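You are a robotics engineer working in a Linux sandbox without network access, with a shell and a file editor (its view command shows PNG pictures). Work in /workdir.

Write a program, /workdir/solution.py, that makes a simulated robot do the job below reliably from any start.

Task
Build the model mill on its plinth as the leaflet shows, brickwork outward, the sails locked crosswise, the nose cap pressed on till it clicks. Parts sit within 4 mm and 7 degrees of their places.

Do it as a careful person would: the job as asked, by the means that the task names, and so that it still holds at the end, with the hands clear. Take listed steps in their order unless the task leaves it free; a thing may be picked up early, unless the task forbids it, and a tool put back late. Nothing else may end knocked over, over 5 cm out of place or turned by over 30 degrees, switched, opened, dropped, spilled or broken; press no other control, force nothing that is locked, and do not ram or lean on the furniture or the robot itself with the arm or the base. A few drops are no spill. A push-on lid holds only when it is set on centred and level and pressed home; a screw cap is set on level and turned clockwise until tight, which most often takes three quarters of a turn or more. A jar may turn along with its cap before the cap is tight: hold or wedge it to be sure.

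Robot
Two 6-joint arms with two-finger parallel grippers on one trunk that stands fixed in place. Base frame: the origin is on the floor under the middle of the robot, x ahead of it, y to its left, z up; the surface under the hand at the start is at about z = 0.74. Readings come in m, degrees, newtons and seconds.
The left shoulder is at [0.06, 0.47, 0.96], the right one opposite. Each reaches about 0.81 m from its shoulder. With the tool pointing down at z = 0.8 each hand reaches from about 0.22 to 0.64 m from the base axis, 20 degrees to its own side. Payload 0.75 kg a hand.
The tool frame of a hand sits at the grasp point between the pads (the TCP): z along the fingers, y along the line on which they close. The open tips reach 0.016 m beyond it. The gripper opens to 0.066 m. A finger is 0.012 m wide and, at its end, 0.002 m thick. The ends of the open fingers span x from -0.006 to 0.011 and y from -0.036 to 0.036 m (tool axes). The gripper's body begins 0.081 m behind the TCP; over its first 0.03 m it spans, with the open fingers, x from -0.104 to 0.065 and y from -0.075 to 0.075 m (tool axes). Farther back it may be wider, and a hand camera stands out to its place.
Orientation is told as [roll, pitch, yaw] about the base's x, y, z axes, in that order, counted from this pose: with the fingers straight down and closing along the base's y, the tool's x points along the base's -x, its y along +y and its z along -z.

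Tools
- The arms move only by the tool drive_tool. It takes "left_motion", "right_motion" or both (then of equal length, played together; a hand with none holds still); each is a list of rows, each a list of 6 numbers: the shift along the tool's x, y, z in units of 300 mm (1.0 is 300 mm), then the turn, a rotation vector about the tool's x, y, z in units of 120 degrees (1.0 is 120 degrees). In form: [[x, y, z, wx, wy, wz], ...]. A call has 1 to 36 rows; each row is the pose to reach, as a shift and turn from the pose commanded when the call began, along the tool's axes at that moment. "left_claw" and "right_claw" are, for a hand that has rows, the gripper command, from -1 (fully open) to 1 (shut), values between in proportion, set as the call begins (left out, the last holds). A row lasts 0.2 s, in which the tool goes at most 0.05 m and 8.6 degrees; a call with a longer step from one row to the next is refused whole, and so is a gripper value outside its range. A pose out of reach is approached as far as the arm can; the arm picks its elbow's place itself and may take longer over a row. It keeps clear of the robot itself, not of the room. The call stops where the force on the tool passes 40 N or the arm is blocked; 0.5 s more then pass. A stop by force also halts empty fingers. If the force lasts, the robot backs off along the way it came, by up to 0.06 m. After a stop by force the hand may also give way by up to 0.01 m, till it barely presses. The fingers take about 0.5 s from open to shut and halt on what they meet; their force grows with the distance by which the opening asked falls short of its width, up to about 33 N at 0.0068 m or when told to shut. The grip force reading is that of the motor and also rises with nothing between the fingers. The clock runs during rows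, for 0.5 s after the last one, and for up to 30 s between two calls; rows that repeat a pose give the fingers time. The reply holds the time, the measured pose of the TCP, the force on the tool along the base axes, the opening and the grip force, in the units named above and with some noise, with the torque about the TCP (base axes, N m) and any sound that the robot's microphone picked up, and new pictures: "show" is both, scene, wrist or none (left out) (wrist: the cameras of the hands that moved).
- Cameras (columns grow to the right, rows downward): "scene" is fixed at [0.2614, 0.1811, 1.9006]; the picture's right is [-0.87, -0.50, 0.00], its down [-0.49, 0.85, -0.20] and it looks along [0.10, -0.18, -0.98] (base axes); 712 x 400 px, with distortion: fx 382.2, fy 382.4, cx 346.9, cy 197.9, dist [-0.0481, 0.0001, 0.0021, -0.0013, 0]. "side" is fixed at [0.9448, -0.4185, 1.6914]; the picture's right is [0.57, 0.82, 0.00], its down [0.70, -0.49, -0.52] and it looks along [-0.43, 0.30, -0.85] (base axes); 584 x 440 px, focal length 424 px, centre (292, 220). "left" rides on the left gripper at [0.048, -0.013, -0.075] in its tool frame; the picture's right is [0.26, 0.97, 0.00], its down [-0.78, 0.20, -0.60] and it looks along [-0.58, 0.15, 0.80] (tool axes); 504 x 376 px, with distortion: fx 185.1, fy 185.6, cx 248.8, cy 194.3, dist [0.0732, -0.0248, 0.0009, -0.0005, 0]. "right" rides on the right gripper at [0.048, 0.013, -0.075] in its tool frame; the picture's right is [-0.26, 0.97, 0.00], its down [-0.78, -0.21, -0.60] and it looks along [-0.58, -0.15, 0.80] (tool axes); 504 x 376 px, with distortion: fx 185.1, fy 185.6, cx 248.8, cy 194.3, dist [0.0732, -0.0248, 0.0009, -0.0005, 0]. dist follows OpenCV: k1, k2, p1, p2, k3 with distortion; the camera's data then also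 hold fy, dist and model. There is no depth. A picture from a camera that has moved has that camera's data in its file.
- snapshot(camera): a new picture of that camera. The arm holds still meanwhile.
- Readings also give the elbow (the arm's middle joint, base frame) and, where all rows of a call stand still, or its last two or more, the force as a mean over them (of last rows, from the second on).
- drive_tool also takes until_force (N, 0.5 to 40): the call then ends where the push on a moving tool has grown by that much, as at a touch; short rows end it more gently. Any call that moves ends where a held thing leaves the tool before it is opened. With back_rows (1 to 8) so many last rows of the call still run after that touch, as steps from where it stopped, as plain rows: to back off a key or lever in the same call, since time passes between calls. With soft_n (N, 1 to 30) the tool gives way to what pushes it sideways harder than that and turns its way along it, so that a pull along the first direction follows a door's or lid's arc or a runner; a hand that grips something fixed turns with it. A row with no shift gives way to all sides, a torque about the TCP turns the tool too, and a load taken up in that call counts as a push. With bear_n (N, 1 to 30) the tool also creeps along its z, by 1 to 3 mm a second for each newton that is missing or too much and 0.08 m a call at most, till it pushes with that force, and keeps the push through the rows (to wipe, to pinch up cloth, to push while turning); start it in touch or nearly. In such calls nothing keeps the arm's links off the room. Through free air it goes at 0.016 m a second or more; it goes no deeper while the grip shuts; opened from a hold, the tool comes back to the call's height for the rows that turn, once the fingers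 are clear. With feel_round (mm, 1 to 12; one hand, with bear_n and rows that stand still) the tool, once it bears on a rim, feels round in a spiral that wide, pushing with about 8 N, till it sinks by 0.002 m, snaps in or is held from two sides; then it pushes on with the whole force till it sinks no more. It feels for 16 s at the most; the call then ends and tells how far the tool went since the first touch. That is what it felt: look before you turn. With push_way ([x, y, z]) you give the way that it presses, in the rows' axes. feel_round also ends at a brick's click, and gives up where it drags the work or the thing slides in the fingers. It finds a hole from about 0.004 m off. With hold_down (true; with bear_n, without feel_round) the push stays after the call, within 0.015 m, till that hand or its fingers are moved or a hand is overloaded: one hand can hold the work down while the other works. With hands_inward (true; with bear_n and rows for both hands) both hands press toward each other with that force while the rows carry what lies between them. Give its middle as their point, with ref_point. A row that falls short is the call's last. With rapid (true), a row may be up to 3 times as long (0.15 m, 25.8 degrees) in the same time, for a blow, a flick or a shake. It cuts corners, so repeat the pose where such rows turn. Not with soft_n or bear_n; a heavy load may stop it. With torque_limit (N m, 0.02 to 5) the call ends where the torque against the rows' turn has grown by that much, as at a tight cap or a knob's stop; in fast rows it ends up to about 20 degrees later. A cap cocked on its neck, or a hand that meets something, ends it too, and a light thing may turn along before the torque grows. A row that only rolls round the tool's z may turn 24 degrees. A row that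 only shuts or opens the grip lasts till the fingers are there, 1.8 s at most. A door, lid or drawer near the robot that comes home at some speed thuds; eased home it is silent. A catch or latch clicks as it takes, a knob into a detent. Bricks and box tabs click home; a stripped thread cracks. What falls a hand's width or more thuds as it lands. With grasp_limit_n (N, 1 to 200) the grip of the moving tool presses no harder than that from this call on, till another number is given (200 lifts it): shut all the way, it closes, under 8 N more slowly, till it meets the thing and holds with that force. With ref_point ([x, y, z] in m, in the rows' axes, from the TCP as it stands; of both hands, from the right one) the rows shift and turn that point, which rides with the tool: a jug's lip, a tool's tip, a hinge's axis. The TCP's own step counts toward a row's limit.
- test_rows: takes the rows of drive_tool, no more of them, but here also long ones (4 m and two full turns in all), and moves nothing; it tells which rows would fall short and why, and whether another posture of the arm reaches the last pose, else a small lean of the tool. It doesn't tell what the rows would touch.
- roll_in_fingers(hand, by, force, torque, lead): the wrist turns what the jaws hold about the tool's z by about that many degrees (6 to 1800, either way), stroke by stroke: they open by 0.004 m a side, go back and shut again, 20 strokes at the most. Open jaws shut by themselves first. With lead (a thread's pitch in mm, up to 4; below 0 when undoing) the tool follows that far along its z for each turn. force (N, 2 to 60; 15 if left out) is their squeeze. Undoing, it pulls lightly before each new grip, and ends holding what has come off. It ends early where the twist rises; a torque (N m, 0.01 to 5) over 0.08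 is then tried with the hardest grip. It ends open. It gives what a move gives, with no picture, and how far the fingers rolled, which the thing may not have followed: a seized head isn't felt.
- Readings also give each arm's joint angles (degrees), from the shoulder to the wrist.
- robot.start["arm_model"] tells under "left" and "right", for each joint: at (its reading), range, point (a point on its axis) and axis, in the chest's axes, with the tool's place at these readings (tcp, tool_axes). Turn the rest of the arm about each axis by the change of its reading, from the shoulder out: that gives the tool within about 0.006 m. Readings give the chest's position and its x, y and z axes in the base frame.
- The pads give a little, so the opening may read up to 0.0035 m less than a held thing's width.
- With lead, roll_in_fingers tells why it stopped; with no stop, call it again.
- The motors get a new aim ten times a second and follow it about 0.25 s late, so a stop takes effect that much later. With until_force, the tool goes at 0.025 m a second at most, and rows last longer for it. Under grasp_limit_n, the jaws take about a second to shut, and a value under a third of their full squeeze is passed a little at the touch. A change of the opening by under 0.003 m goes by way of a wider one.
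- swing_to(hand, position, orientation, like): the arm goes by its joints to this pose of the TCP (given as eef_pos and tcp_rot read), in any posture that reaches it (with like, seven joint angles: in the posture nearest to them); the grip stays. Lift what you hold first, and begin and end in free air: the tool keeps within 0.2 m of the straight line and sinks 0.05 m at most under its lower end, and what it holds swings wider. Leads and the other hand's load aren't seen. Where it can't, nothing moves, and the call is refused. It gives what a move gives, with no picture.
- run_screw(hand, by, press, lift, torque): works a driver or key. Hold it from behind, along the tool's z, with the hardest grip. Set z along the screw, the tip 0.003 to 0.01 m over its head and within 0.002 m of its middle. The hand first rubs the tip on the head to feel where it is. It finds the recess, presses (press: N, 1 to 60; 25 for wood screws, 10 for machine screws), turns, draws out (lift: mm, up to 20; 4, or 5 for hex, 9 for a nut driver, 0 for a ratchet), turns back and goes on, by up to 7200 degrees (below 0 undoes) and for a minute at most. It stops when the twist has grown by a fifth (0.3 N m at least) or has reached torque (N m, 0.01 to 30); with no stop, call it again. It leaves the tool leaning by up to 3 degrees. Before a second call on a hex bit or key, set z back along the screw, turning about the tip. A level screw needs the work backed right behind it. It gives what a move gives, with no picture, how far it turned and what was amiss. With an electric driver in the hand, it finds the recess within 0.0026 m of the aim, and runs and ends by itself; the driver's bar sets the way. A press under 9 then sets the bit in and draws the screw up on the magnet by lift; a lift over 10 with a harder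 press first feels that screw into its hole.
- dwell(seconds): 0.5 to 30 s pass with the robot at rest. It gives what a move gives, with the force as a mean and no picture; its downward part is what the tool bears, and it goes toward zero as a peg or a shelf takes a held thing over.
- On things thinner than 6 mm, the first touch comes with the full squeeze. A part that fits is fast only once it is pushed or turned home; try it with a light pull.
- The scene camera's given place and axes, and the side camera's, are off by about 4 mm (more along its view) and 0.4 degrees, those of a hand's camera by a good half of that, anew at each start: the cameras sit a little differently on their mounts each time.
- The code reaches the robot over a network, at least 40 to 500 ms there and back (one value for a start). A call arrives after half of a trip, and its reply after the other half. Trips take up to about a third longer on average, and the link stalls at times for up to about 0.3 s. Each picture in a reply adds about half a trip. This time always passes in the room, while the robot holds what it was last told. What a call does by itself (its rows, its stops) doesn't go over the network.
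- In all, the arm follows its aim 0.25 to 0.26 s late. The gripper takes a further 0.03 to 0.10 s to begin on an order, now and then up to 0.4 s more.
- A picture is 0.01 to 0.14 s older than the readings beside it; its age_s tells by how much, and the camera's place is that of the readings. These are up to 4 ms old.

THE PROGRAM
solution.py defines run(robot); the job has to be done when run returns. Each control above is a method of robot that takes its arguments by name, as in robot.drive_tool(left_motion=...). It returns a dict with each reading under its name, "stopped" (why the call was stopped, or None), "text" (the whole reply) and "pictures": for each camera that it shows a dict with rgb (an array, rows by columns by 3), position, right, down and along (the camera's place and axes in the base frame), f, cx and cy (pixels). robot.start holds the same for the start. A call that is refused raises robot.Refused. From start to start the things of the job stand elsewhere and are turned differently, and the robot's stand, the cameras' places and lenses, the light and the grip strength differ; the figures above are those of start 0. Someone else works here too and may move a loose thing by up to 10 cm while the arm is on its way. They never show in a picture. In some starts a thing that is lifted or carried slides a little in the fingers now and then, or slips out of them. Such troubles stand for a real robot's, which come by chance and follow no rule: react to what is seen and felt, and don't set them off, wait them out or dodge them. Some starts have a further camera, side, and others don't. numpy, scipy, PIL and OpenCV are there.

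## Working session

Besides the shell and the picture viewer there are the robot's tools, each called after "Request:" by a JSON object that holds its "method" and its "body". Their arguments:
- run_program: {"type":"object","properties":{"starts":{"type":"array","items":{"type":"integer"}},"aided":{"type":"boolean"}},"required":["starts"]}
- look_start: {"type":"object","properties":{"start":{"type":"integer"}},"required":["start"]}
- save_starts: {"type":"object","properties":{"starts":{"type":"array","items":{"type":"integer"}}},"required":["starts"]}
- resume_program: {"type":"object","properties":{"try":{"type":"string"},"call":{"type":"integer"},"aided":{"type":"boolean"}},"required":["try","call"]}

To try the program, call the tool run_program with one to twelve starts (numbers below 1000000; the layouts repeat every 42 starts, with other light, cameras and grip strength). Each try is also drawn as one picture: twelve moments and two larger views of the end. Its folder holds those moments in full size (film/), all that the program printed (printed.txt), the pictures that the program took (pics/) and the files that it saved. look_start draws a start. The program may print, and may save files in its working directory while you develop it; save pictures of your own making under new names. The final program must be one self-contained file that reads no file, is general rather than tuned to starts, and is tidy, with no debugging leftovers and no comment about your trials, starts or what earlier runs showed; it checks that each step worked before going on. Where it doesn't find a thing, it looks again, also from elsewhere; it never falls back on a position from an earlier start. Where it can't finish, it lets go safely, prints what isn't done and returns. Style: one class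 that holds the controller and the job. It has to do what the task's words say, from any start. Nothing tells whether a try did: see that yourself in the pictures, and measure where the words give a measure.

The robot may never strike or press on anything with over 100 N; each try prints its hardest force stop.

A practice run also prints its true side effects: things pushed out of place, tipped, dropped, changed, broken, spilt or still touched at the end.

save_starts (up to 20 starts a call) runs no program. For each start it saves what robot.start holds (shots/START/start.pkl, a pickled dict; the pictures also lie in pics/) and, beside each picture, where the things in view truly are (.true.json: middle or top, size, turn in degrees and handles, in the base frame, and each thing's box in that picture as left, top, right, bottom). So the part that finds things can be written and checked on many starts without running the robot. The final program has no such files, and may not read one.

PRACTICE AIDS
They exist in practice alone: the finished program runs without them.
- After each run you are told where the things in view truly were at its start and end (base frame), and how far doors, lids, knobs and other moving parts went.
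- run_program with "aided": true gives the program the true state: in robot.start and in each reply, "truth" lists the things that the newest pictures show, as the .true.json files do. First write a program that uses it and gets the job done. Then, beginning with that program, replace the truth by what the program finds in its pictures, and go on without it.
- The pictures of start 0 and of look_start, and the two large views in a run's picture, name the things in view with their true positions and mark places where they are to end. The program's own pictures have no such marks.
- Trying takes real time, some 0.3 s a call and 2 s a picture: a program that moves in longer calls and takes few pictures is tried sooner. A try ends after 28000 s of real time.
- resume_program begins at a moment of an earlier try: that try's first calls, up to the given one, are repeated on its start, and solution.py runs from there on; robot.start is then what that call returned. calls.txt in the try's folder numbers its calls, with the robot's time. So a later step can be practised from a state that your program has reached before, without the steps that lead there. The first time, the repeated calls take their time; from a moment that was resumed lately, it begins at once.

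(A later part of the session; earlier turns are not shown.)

View /workdir/tmp/a.png

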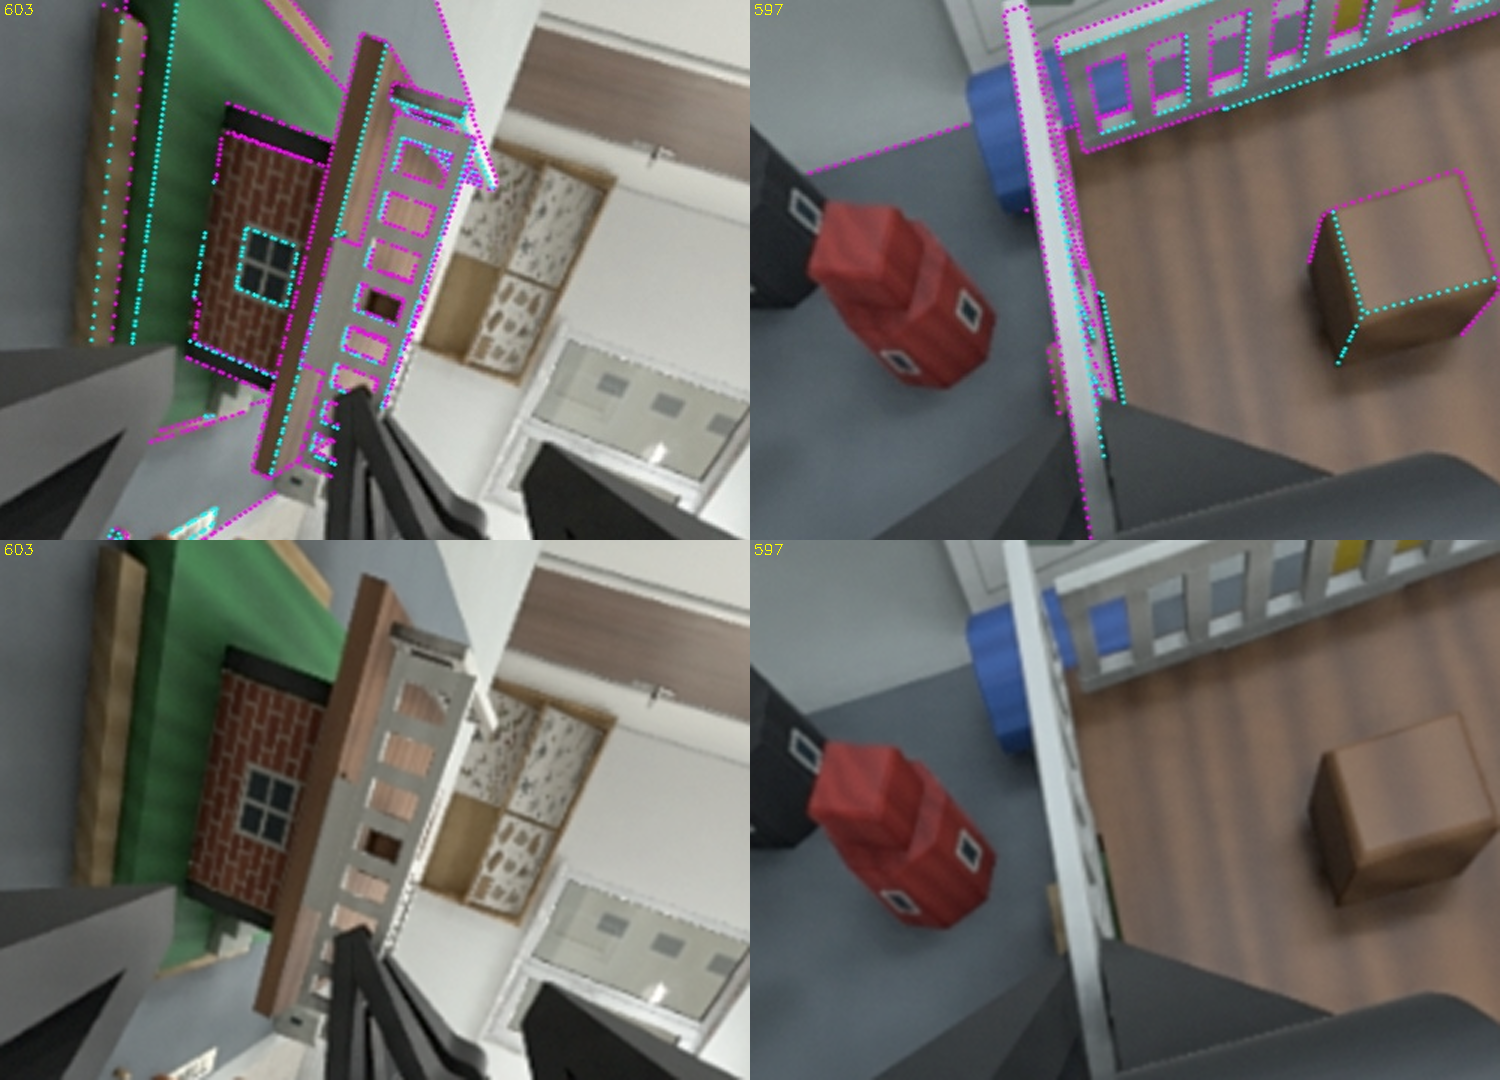

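```bash
cd /workdir; ls; wc -l src/*.py
```

```text
dev
ed.py
mk.py
pics
runs
shots
solution.py
src
start0
tmp
   299 src/a_geometry.py
   187 src/b_models.py
   217 src/c_pictures.py
   206 src/d_arm.py
   271 src/e_estimate.py
   216 src/f_motion.py
   233 src/g_search.py
   149 src/h_plan.py
   392 src/i_job.py
     4 src/z_end.py
  2174 total
```

```bash
cd /workdir; cat src/a_geometry.py src/b_models.py
```

```text
"""Builds the model mill with two arms, guided by matching models of the parts to the pictures."""
import contextlib
import itertools

import cv2
import numpy as np
from scipy.spatial import ConvexHull
from scipy.spatial.transform import Rotation

MM = 0.001
DEG = np.pi / 180
X, Y, Z = np.eye(3)


class Record:
    """A bundle of named values."""

    def __init__(self, **values):
        vars(self).update(values)


# ---------------------------------------------------------------- poses

def rotation(vector):
    return Rotation.from_rotvec(vector).as_matrix()


def pose(at=(0, 0, 0), turn=(0, 0, 0)):
    """A 4 x 4 pose from a position and a rotation vector or matrix."""
    result = np.eye(4)
    result[:3, :3] = turn if np.ndim(turn) == 2 else cv2.Rodrigues(np.array(turn, float))[0]
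    result[:3, 3] = at
    return result


def place(x=0, y=0, z=0, yaw=0):
    """A pose from millimetres and degrees."""
    return pose(np.array([x, y, z]) * MM, Z * yaw * DEG)


def inverse(frame):
    return pose(-frame[:3, 3] @ frame[:3, :3], frame[:3, :3].T)


def carry(frame, points):
    return points @ frame[:3, :3].T + frame[:3, 3]


def carry_each(frames, points):
    return points @ np.swapaxes(frames[..., :3, :3], -1, -2) + frames[..., None, :3, 3]


def shifted(frames, by):
    frames = frames.copy()
    frames[..., :3, 3] += by
    return frames


def nudged(frame, twist):
    """The frame after a small shift and turn in its own axes."""
    return frame @ pose(twist[:3], twist[3:])


def twist_between(start, end):
    step = inverse(start) @ end
    return np.r_[step[:3, 3], Rotation.from_matrix(step[:3, :3]).as_rotvec()]


def apart(first, second):
    """Distance and angle between two poses."""
    twist = twist_between(first, second)
    return np.linalg.norm(twist[:3]), np.linalg.norm(twist[3:])


def adjoint(frame):
    """Maps a twist in the frame's axes to one in its parent's."""
    x, y, z = frame[:3, 3]
    result = np.zeros((6, 6))
    result[:3, :3] = result[3:, 3:] = frame[:3, :3]
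    result[:3, 3:] = np.array([[0, -z, y], [z, 0, -x], [-y, x, 0]]) @ frame[:3, :3]
    return result


def unit(vectors):
    return vectors / np.maximum(np.linalg.norm(vectors, axis=-1, keepdims=True), 1e-12)


def turn_onto(start, end):
    """The least rotation that takes one direction onto another."""
    axis = np.cross(start, end)
    if np.linalg.norm(axis) < 1e-9:
        return np.eye(3) if start @ end > 0 else rotation(unit(np.cross(start, [0.001, 1, 0.002])) * np.pi)
    return rotation(unit(axis) * np.arctan2(np.linalg.norm(axis), start @ end))


def frames_of(at, y, z):
    """Poses at the given places with the given z axes, and y axes as near to the given ones as can be."""
    at, y, z = np.broadcast_arrays(at, y, unit(z))
    x = unit(np.cross(y, z))
    frames = np.zeros(at.shape[:-1] + (4, 4))
    frames[..., :3, :] = np.stack([x, np.cross(z, x), z, at], -1)
    frames[..., 3, 3] = 1
    return frames


def level_grid(xs, ys, pitch):
    x, y = np.meshgrid(*(np.arange(low, high + pitch / 2, pitch) for low, high in (xs, ys)), indexing="ij")
    return np.stack([x, y, 0 * x], -1)


def spread(shift_mm, turn_deg):
    """Standard deviations of a twist; each argument is one number or three."""
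    return np.r_[np.ones(3) * shift_mm * MM, np.ones(3) * turn_deg * DEG]


# ---------------------------------------------------------------- shapes (given in millimetres)

SHARP, ROUND, DRAWN = range(3)
SLOPES = level_grid((-1, 1), (-1, 1), 0.25).reshape(-1, 3)


def span(extent):
    return extent if np.ndim(extent) else (-extent / 2, extent / 2)


def box(x, y, z):
    """Corners of a box; each extent is a (low, high) pair or a centred length."""
    return np.array(list(itertools.product(span(x), span(y), span(z))), float)


def prism(outline, axis, extent):
    return np.vstack([np.insert(np.array(outline, float), axis, end, axis=1) for end in span(extent)])


def circle(across, z, sides=16):
    angles = (np.arange(sides) + 0.5) * 2 * np.pi / sides
    radius = across / 2 / np.cos(np.pi / sides)
    return np.c_[radius * np.cos(angles), radius * np.sin(angles), np.full(sides, z)]


def turned(*levels, sides=16):
    """Corners of a convex body of revolution from (width, height) levels."""
    return np.vstack([circle(across, z, sides) for across, z in levels])


def rectangle(first, second, axis, level):
    (a, b), (c, d) = span(first), span(second)
    return np.insert(np.array([[a, c], [b, c], [b, d], [a, d]], float), axis, level, axis=1)


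def moved(points, x=0, y=0, yaw=0):
    return points @ rotation(Z * yaw * DEG).T + [x, y, 0]


def mirrored(half):
    return list(half) + [(-a, b) for a, b in half if a]


def hull_of(corners):
    """Face planes of a convex solid, and its edges as (corner, corner, normal, normal)."""
    hull = ConvexHull(corners)
    planes = hull.equations[np.unique(hull.equations.round(5) + 0.0, axis=0, return_index=True)[1]]
    edges = []
    for face, neighbours in enumerate(hull.neighbors):
        for other in neighbours[neighbours > face]:
            first, second = hull.equations[[face, other], :3]
            if first @ second < 0.9995:
                edges.append((*np.intersect1d(hull.simplices[face], hull.simplices[other]), first, second))
    return planes, edges, hull.simplices


def depth_outside(planes, points):
    """For each point, about how far it is outside the nearest solid (negative inside)."""
    heights = points @ planes[..., :3].reshape(-1, 3).T + planes[..., 3].ravel()
    return heights.reshape(len(points), *planes.shape[:2]).max(2).min(1)


def skin_of(triangles, pitch):
    """Points that cover the triangles at about the given pitch."""
    points = []
    for a, b, c in triangles:
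        count = int(max(np.linalg.norm(side) for side in (a - b, b - c, c - a)) / pitch * 1.5) + 1
        u, v = np.nonzero(np.add.outer(np.arange(count + 1), np.arange(count + 1)) <= count)
        points.append(a + np.outer(u / count, b - a) + np.outer(v / count, c - a))
    points = np.vstack(points)
    return points[np.unique(np.round(points / pitch), axis=0, return_index=True)[1]]


def shape(solids, marks=(), pitch=2.0):
    """A model from convex solids and from outlines (corners, outward normal) drawn on them."""
    corners, planes, lines, triangles = [], [], [], []
    for solid in solids:
        faces, edges, facets = hull_of(solid * MM)
        lines += [(a + len(corners), b + len(corners), n, m, ROUND if n @ m > 0.85 else SHARP) for a, b, n, m in edges]
        planes.append(faces)
        triangles += list(solid[facets] * MM)
        corners += list(solid * MM)
    solid_corners = np.array(corners)
    for outline, normal in marks:
        ring = np.arange(len(outline)) + len(corners)
        lines += [(a, b, normal, normal, DRAWN) for a, b in zip(ring, np.roll(ring, 1))]
        corners += list(outline * MM)
    corners = np.array(corners)
    planes = np.array([np.resize(faces, (max(map(len, planes)), 4)) for faces in planes])
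    start, end, first, second, kind = map(np.array, zip(*lines))
    length = np.linalg.norm(corners[end] - corners[start], axis=1)
    counts = np.maximum(np.round(length / (pitch * MM)), 1).astype(int)
    line = np.repeat(np.arange(len(lines)), counts)
    share = np.concatenate([(np.arange(count) + 0.5) / count for count in counts])[:, None]
    start, end, first, second, kind = start[line], end[line], first[line], second[line], kind[line]
    points = corners[start] * (1 - share) + corners[end] * share
    exposed = np.ones(len(points), bool)
    for normal, other in ((first, second), (second, first)):
        inward = unit(normal * np.sum(normal * other, 1, keepdims=True) - other)
        exposed &= depth_outside(planes, points + (0.2 * normal + 0.1 * inward) * MM) > 0
    keep = exposed | (kind == DRAWN)
    low, high = solid_corners.min(0), solid_corners.max(0)
    centre = (low + high) / 2
    radius = np.linalg.norm(solid_corners - centre, axis=1).max()
    volumes = [ConvexHull(solid).volume for solid in solids]
    return Record(planes=planes, corners=solid_corners, centre=centre, radius=radius, low=low, high=high,
                  solids=[solid * MM for solid in solids], skin=skin_of(triangles, max(6 * MM, (ConvexHull(solid_corners).area / 200) ** 0.5)),
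                  bounds=np.array([[solid.min(0), solid.max(0)] for solid in solids]) * MM,
                  balance=np.average([solid.mean(0) for solid in solids], 0, volumes) * MM,
                  points=points[keep], along=unit(corners[end] - corners[start])[keep],
                  step=(length / counts)[line][keep], first=first[keep], second=second[keep], kind=kind[keep])


def gaps_to(model, frame, balls, enough):
    """Distance from each ball (x, y, z, radius) to the model; beyond `enough` it is only a lower bound."""
    points = carry(inverse(frame), balls[:, :3])
    gaps = np.linalg.norm(points - np.clip(points, model.low, model.high), axis=1) - balls[:, 3]
    near = np.nonzero(gaps < enough)[0]
    points, radii, least = points[near], balls[near, 3], np.full(len(near), enough)
    for planes, (low, high) in zip(model.planes, model.bounds) if len(near) else ():
        rough = np.linalg.norm(points - np.clip(points, low, high), axis=1)
        close = np.nonzero(rough - radii < least)[0]
        exact = (points[close] @ planes[:, :3].T + planes[:, 3]).max(1)
        exact = np.where(rough[close] > 0, np.maximum(exact, rough[close]), exact)
        least[close] = np.minimum(least[close], exact - radii[close])
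    gaps[near] = least
    return gaps


def resting_turns(model, likenesses):
    """The turns in which the model can lie still on a flat surface."""
    hull = ConvexHull(model.corners)
    ups = []
    for normal, offset in zip(hull.equations[:, :3], hull.equations[:, 3]):
        foot = model.balance - normal * (normal @ model.balance + offset)
        slope = np.linalg.norm(np.cross(hull.equations[:, :3], normal), axis=1)
        steady = (hull.equations[:, :3] @ foot + hull.equations[:, 3] < slope * MM + 1e-7).all()
        if steady and all(-normal @ like[:3, :3] @ up < np.cos(12 * DEG) for up in ups for like in likenesses):
            ups.append(-normal)
    return [turn_onto(up, Z) for up in ups]


def come_to_rest(model, frame, ground):
    """The pose that the model would sink and tip into; `ground` gives the heights under points."""
    for most in (0.3, 0.3, 0.2, 0.1, 0.03):
        points, balance = carry(frame, np.vstack([model.corners, model.skin])), carry(frame, model.balance)
        lifts = (ground(points) - points[:, 2] - most * SLOPES @ (points - balance).T).max(1)
        best = np.argmin(lifts + 0.2 * MM * most * np.abs(SLOPES).sum(1))
        frame = pose(balance + Z * lifts[best], most * SLOPES[best, [1, 0, 2]] * [1, -1, 0]) @ shifted(frame, -balance)
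    return frame


def centred_at(model, spots, turns):
    """Poses that put the model's centre on each spot in each turn."""
    return np.reshape([pose(spot - turn @ model.centre, turn) for spot in spots for turn in turns], (-1, 4, 4))


def top_of(model, frame, points, ceiling):
    """The height of the model over each point's place, leaving out what hangs above the ceiling."""
    planes = model.planes @ inverse(frame)
    slopes = np.where(np.abs(planes[..., 2]) < 1e-6, 1e-6, planes[..., 2])
    heights = -(np.tensordot(points[:, :2], planes[..., :2], (1, 2)) + planes[..., 3]) / slopes
    top, bottom = np.where(slopes > 0, heights, np.inf).min(2), np.where(slopes < 0, heights, -np.inf).max(2)
    return np.where(np.minimum(top, ceiling) > bottom, top, -np.inf).max(1)


def hides(model, frame, eye, points):
    """Which of the points the model, at that pose, hides from the eye."""
    back = inverse(frame)
    eye, points = carry(back, eye), carry(back, points)
    rays = points - eye
    with np.errstate(divide="ignore", invalid="ignore"):
        a, b = (model.low - eye) / rays, (model.high - eye) / rays
        near = np.nonzero(np.maximum(np.minimum(a, b).max(1), 0) < np.minimum(np.maximum(a, b).min(1), 1))[0]
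        normals = model.planes[..., :3].reshape(-1, 3)
        heights = (normals @ eye + model.planes[..., 3].ravel() + 0.12 * MM).astype(np.float32)
        rates = (rays[near] @ normals.T).astype(np.float32)
        times = (-heights / rates).reshape(len(near), *model.planes.shape[:2])
    entering = rates.reshape(times.shape) < 0
    hidden = np.zeros(len(points), bool)
    hidden[near] = (np.where(entering, times, 0).max(2) < np.where(entering, 1, times).min(2)).any(1)
    return hidden


# ---------------------------------------------------------------- the kit (millimetres; a part goes in along its -z)

QUARTERS = (0, 90, 180, 270)
TABLE_HEIGHT, MAT_THICKNESS = 0.740, 0.011
MAT_HALF = np.array([0.170, 0.420])
PLINTH_ON_MAT = place(10, 0, 16)
TABLE_AREA = (-0.205, 0.33), (-0.57, 0.59)
SURVEY = (-150, 70), (150, 80), (180, 270), (170, 450), (0, 460), (20, 220), (-160, 200), (-160, 330), (-160, 460)
SURROUNDINGS = [box((-220, 900), 1500, (-100, -11)), box((-1000, 900), (640, 900), (-100, 900))]
ROBOT_STAND = [box((-400, 150), 1400, (0, 850))]

# Ranges of log brightness, log red over green and log yellow over blue, relative to the mat.
COLOURS = {
    "green": ((-0.9, 0.5), (-0.65, -0.25), (0.10, 0.35)),
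    "brown": ((-1.2, 0.2), (0.24, 0.45), (0.30, 0.62)),
    "black": ((-1.8, -0.45), (-0.03, 0.12), (-0.02, 0.15)),
    "white": ((-0.25, 1.2), (0.03, 0.11), (0.07, 0.19)),
    "red": ((-1.1, 0.5), (0.55, 1.30), (0.28, 0.72)),
    "beech": ((-0.7, 0.9), (0.11, 0.23), (0.24, 0.50)),
    "blue": ((-0.9, 0.4), (-0.50, -0.10), (-0.90, -0.30)),
    "yellow": ((-0.8, 0.5), (0.12, 0.32), (0.60, 1.50)),
    "orange": ((-0.9, 0.4), (0.38, 0.70), (0.55, 1.20)),
    "brick": ((-0.7, 0.3), (0.30, 0.80), (0.30, 0.75)),
}


def spins(count):
    return np.array([place(yaw=360 * k / count) for k in range(count)])


def fixture(solids, marks=(), colours=(), pitch=4.0, patches=()):
    return Record(**vars(shape(solids, marks, pitch)), colours=colours, patches=patches)


def part(solids, marks, colours, likenesses, gates, grips, patches=()):
    """Likenesses are the turns that leave the part looking the same.
    A grip is (point between the fingertips, line of closing, width, cost)."""
    model = fixture(solids, marks, colours, 1.5, patches)
    return Record(**vars(model), likenesses=likenesses, gates=gates, entry=gates[0].height, grips=grips, grasps=None,
                  rests=resting_turns(model, likenesses))


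def gate(height, level=0, lean=(0, 0)):
    """A height over its seat at which a part has to be lined up, the level on the part that enters there,
    and by how much the part is leant along its x and y, so that one corner enters first."""
    return Record(height=height * MM, level=level * MM, lean=np.array(lean) * DEG)


def peg(low, high):
    return np.vstack([box(24, 24, (low, high - 3)), box(21.8, 21.8, (low + 1, high))])


def mat_model():
    holders = [moved(box(51.8, 17.8, (0, 11.8)), -105, 170 + 50 * k, -30) for k in range(4)]
    holders += [moved(box(51.8, 16, (0, 8.8)), -95, -250 - 45 * k) for k in range(4)]
    holders += [moved(box(27.8, 42, (0, 12)), 135, 65), moved(box(17.8, 33.8, (0, 11)), 135, -40)]
    holders += [moved(box(20, 31.8, (0, 12)), -105, 385)]
    holders += [moved(box(29, 7.7, (0, 11.5)), 30, y) for y in (-255, -355)]
    pins = [moved(turned((5, 0), (5, 7), sides=6), x, y) for x, y in ((120, -305), (-124, 49))]
    stops = [moved(box((75.7, 85.3), 97, (0, 8)), 10, yaw=yaw) for yaw in QUARTERS]
    label = (-161, -147), 110
    return fixture([box(339.5, 839.5, (-11, 0)), box(*label, (-1, -0.5)), *holders, *pins, *stops], [(rectangle(*label, 2, 0.3), Z)])


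def leaflet_model():
    lean = rotation(-Y * 60 * DEG).T
    cells = [rectangle((low, low + 85), 404, 2, 0.3) for low in (12, 97, 182)]
    return fixture([box((0, 297), 420, (-4, 0)) @ lean], [(cell @ lean, Z @ lean) for cell in cells])


def plinth_model():
    posts = [moved(box((36.3, 43), (36.3, 43), (0, 47)), yaw=yaw) for yaw in QUARTERS]
    marks = [(moved(rectangle((35.8, 42.2), 40.7, 2, 0), yaw=yaw), Z) for yaw in QUARTERS]
    marks += [(rectangle((-64.3, -52.6), 20.7, 2, 0), Z), (rectangle((-74.7, -64.4), 30, 2, 0.2), Z)]
    return fixture([box(149.8, 149.8, (-15.8, 0)), *posts], marks, ("green", "black"), 1.5)


def wall_model(width, heights, colours):
    grips = [((x, 0, z), Y, 6, abs(x) / 25 + abs(z - 35) / 25) for x in (0, -21, 21) for z in (41, 20)]
    grips += [((x, 0, 24.7), Z, 49.4, 1) for x in (-28, 28)]
    patches = [(rectangle(52, (16, 42), 1, -3), -Y, ("brick",)), (rectangle(52, (16, 42), 1, 3), Y, ("beech",)),
               (rectangle(9, (21, 32), 1, -3), -Y, colours)]
    return part([box(71, 6, (0, 49.4)), box(40, 6, (-11.6, 0))], [(rectangle(width, heights, 1, -3), -Y)],
                ("beech", "brick"), spins(1), [gate(47, 0, (4, 0)), gate(12, -12, (1.3, 3))], grips, patches)


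def railing_model():
    bars = [box(108, 4, (0, 3.5)), box(108, 4, (18.7, 23)), box(40, 4, (-9, 0))]
    posts = [moved(box(5, 4, (3.5, 18.7)), 12.87 * k) for k in range(-4, 5)]
    grips = [((12.87 * k, 0, 17), Y, 4, k / 3) for k in range(4)] + [((32, 0, 11.5), Z, 23, 1)]
    return part(bars + posts, [], ("white",), spins(2), [gate(9, -9, (3, 3))], grips)


def step_model():
    grips = [((5, 0, 7), Y, 32, 0), ((6, 0, 11), X, 16, 0.8), ((0, 0, 3.5), X, 28, 0.5), ((-6, 0, 3.5), Y, 32, 0.8)]
    solids = [box(28, 31.8, (0, 7)), box((-2, 14), 31.8, (7, 14)), np.vstack([box(11, 20, (-9, 0)), box(8.5, 17.5, (-11, -1))])]
    return part(solids, [], ("white",), spins(1), [gate(11, -11, (3, 2))], grips)


def deck_model():
    slots = [(moved(rectangle((56.9, 61.3), 40.9, 2, 0), yaw=yaw), Z) for yaw in QUARTERS]
    solids = [box(132, 132, (-7.8, 0)), peg(0, 18.1), box(70, 70, (-15.9, -7.8))]
    return part(solids, slots, ("brown",), spins(4), [gate(8)], [((0, 0, 7.5), Y, 24, 0), ((50, 0, -3.9), Z, 8, 2)])


def storey_model(width, colour):
    window = rectangle(6.4, (13.5, 23.9), 0, 0)
    window[:, 0] = width / 2 - window[:, 2] * 3 / 37 + 0.3
    marks = [(moved(window, yaw=yaw), moved(X, yaw=yaw)) for yaw in QUARTERS]
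    grips = [((0, 0, 44), Y, 24, 0), ((0, 0, 24), Y, width - 4, 1.5), ((0, 0, 24), unit(X + Y), width - 4, 1.5)]
    solids = [turned((width - 0.2, 0), (width - 6, 36.9), sides=8), peg(36.9, 55)]
    return part(solids, marks, (colour,), spins(4), [gate(18)], grips)


def head_model():
    shaft = turned((5.9, -27.9), (5.9, -81), (4, -83))[:, [2, 0, 1]] + Z * 22
    solids = [box((-27.9, 25.9), 39.8, (0, 31.9)), box((25.9, 69.8), 11.8, (12.1, 22.9)), shaft]
    marks = [(rectangle(24.7, 10.7, 2, 31.9), Z), (rectangle((43.6, 64.2), 4.7, 2, 22.9), Z)]
    grips = [((x, 0, 17), Y, 40, abs(x) / 30) for x in (0, -15, 14)] + [((38, 0, 17.5), Y, 12, 1.5), ((-20, 0, 16), Z, 32, 1)]
    return part(solids, marks, ("beech", "white"), spins(1), [gate(18)], grips)


def roof_model():
    solids = [prism(mirrored([(22.9, 0), (22.9, 9.4), (14.8, 21.1), (0, 27.9)]), 0, 53.9), box(24, 10, (-11.2, 0))]
    grips = [((0, 0, 14), X, 54, 0.3), ((0, 12, 15), X, 54, 0.9), ((0, 0, 5), Y, 46, 0.3), ((16, 0, 5), Y, 46, 0.9)]
    return part(solids, [], ("blue",), spins(2), [gate(11.5, -11.5, (2, 2))], grips)


def fantail_model():
    blade = prism(mirrored([(12, 0), (18.4, 12), (18.4, 25.7), (7.7, 36.6)]), 1, 3.9)
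    grips = [((0, 0, 24), Y, 4, 0), ((4, 0, 30), Y, 4, 0.4), ((10, 0, 17), Y, 4, 0.5), ((16.6, 0, 24.2), Y, 4, 2.5),
             ((0, 0, 20), X, 37, 0.5)]
    return part([blade, box(20, 3.9, (-10.4, 0))], [], ("yellow",), spins(2), [gate(10.5, -10.5, (2, 2))], grips)


def sail_model(hub_side, colour, gates):
    arm = np.vstack([box((8.4, 22.4), 15.9, 9.9), rectangle(5, 3.8, 0, 88)])
    cloth = box((27.5, 86.6), (2, 27), 2)
    solids = [arm, moved(arm, yaw=180), cloth, moved(cloth, yaw=180), box(16.8, 15.9, sorted((0, 5 * hub_side))),
              turned((15.6, 5 * hub_side), (15.6, 16.8 * hub_side))]
    marks = [(circle(6.8, 16.8 * hub_side), Z * hub_side), (circle(6.8, 0), -Z * hub_side)]
    grips = [((16, 0, 0), Y, 16, 0.2), ((0, 0, 5 * hub_side), Y, 16, 0), ((17, 0, 0), Z, 10, 1), ((38, 10.2, 0), Y, 34, 2)]
    bar, canvas = np.outer([-40, -28, -16, 16, 28, 40], X), np.outer([-70, -60, -45, 45, 60, 70], X + Y / 4)
    patches = [(points, side, paint) for points, paint in ((bar, (colour,)), (canvas, ("white", "beech"))) for side in (Z, -Z)]
    return part(solids, marks, (colour, "white", "beech", "brown"), spins(2), gates, grips, patches)


def ring_model():
    marks = [(circle(6.7, 11), Z), (circle(6.7, 0), -Z)]
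    likenesses = np.vstack([spins(16), spins(16) @ pose(Z * 11 * MM, X * np.pi)])
    return part([turned((15.4, 0), (15.4, 11))], marks, ("orange",), likenesses, [gate(55)], [((0, 0, 5.5), Y, 16, 0)])


def cap_model():
    solid = turned((17.4, 0), (17.4, 15.2), (13.2, 17), (6.3, 19))
    return part([solid], [(circle(6.5, 0), -Z)], ("red",), spins(16), [gate(10)], [((0, 0, 8.5), Y, 18, 0)])


def kit():
    """The parts in the leaflet's order: name, model, what it sits on, its seat there, and its holders on the mat."""
    window_wall, railing = wall_model(20.4, (15, 37), ("black", "white")), railing_model()
    wall_holders = [place(-105, 170 + 50 * k, 12.4, yaw) for k in range(4) for yaw in (-30, 150)]
    railing_holders = [place(-95, -250 - 45 * k, 9.7) for k in range(4)]

    def on_shaft(x, yaw=0):
        return pose(np.array([x, 0, 22]) * MM, -Y * 90 * DEG) @ place(yaw=yaw)

    return [
        *[(f"{side} window wall", window_wall, "plinth", place(yaw=yaw) @ place(y=-39), wall_holders)
          for side, yaw in (("back", 90), ("right", 0))],
        ("door wall", wall_model(21, (9.3, 42.2), ("blue",)), "plinth", place(-39, yaw=-90), wall_holders),
        ("left window wall", window_wall, "plinth", place(y=39, yaw=180), wall_holders),
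        ("doorstep", step_model(), "plinth", place(-58), [place(-105, 385, 12, yaw) for yaw in (0, 180)]),
        ("deck", deck_model(), "plinth", place(z=57.4), []),
        *[(f"{side} railing", railing, "deck", place(yaw=yaw) @ place(y=-59.1), railing_holders)
          for side, yaw in (("back", 90), ("left", 180), ("right", 0), ("front", 270))],
        ("wide storey", storey_model(58, "black"), "deck", place(), []),
        ("medium storey", storey_model(52, "white"), "wide storey", place(z=37), []),
        ("narrow storey", storey_model(46, "red"), "medium storey", place(z=37), []),
        ("head", head_model(), "narrow storey", place(z=37), []),
        ("fantail", fantail_model(), "head", place(53.9, 0, 23), [place(135, -40, 11.5, 90)]),
        ("roof", roof_model(), "head", place(z=32), [place(135, 65, 12.3, 90)]),
        ("ring", ring_model(), "head", on_shaft(-28), []),
        ("dark sail", sail_model(-1, "brown", [gate(44)]), "head", on_shaft(-56, -45), []),
        ("light sail", sail_model(1, "beech", [gate(27), gate(11.5)]), "head", on_shaft(-56, 45), [place(30, -305, 16.1, 90)]),
        ("nose cap", cap_model(), "head", on_shaft(-73), []),
    ]
```

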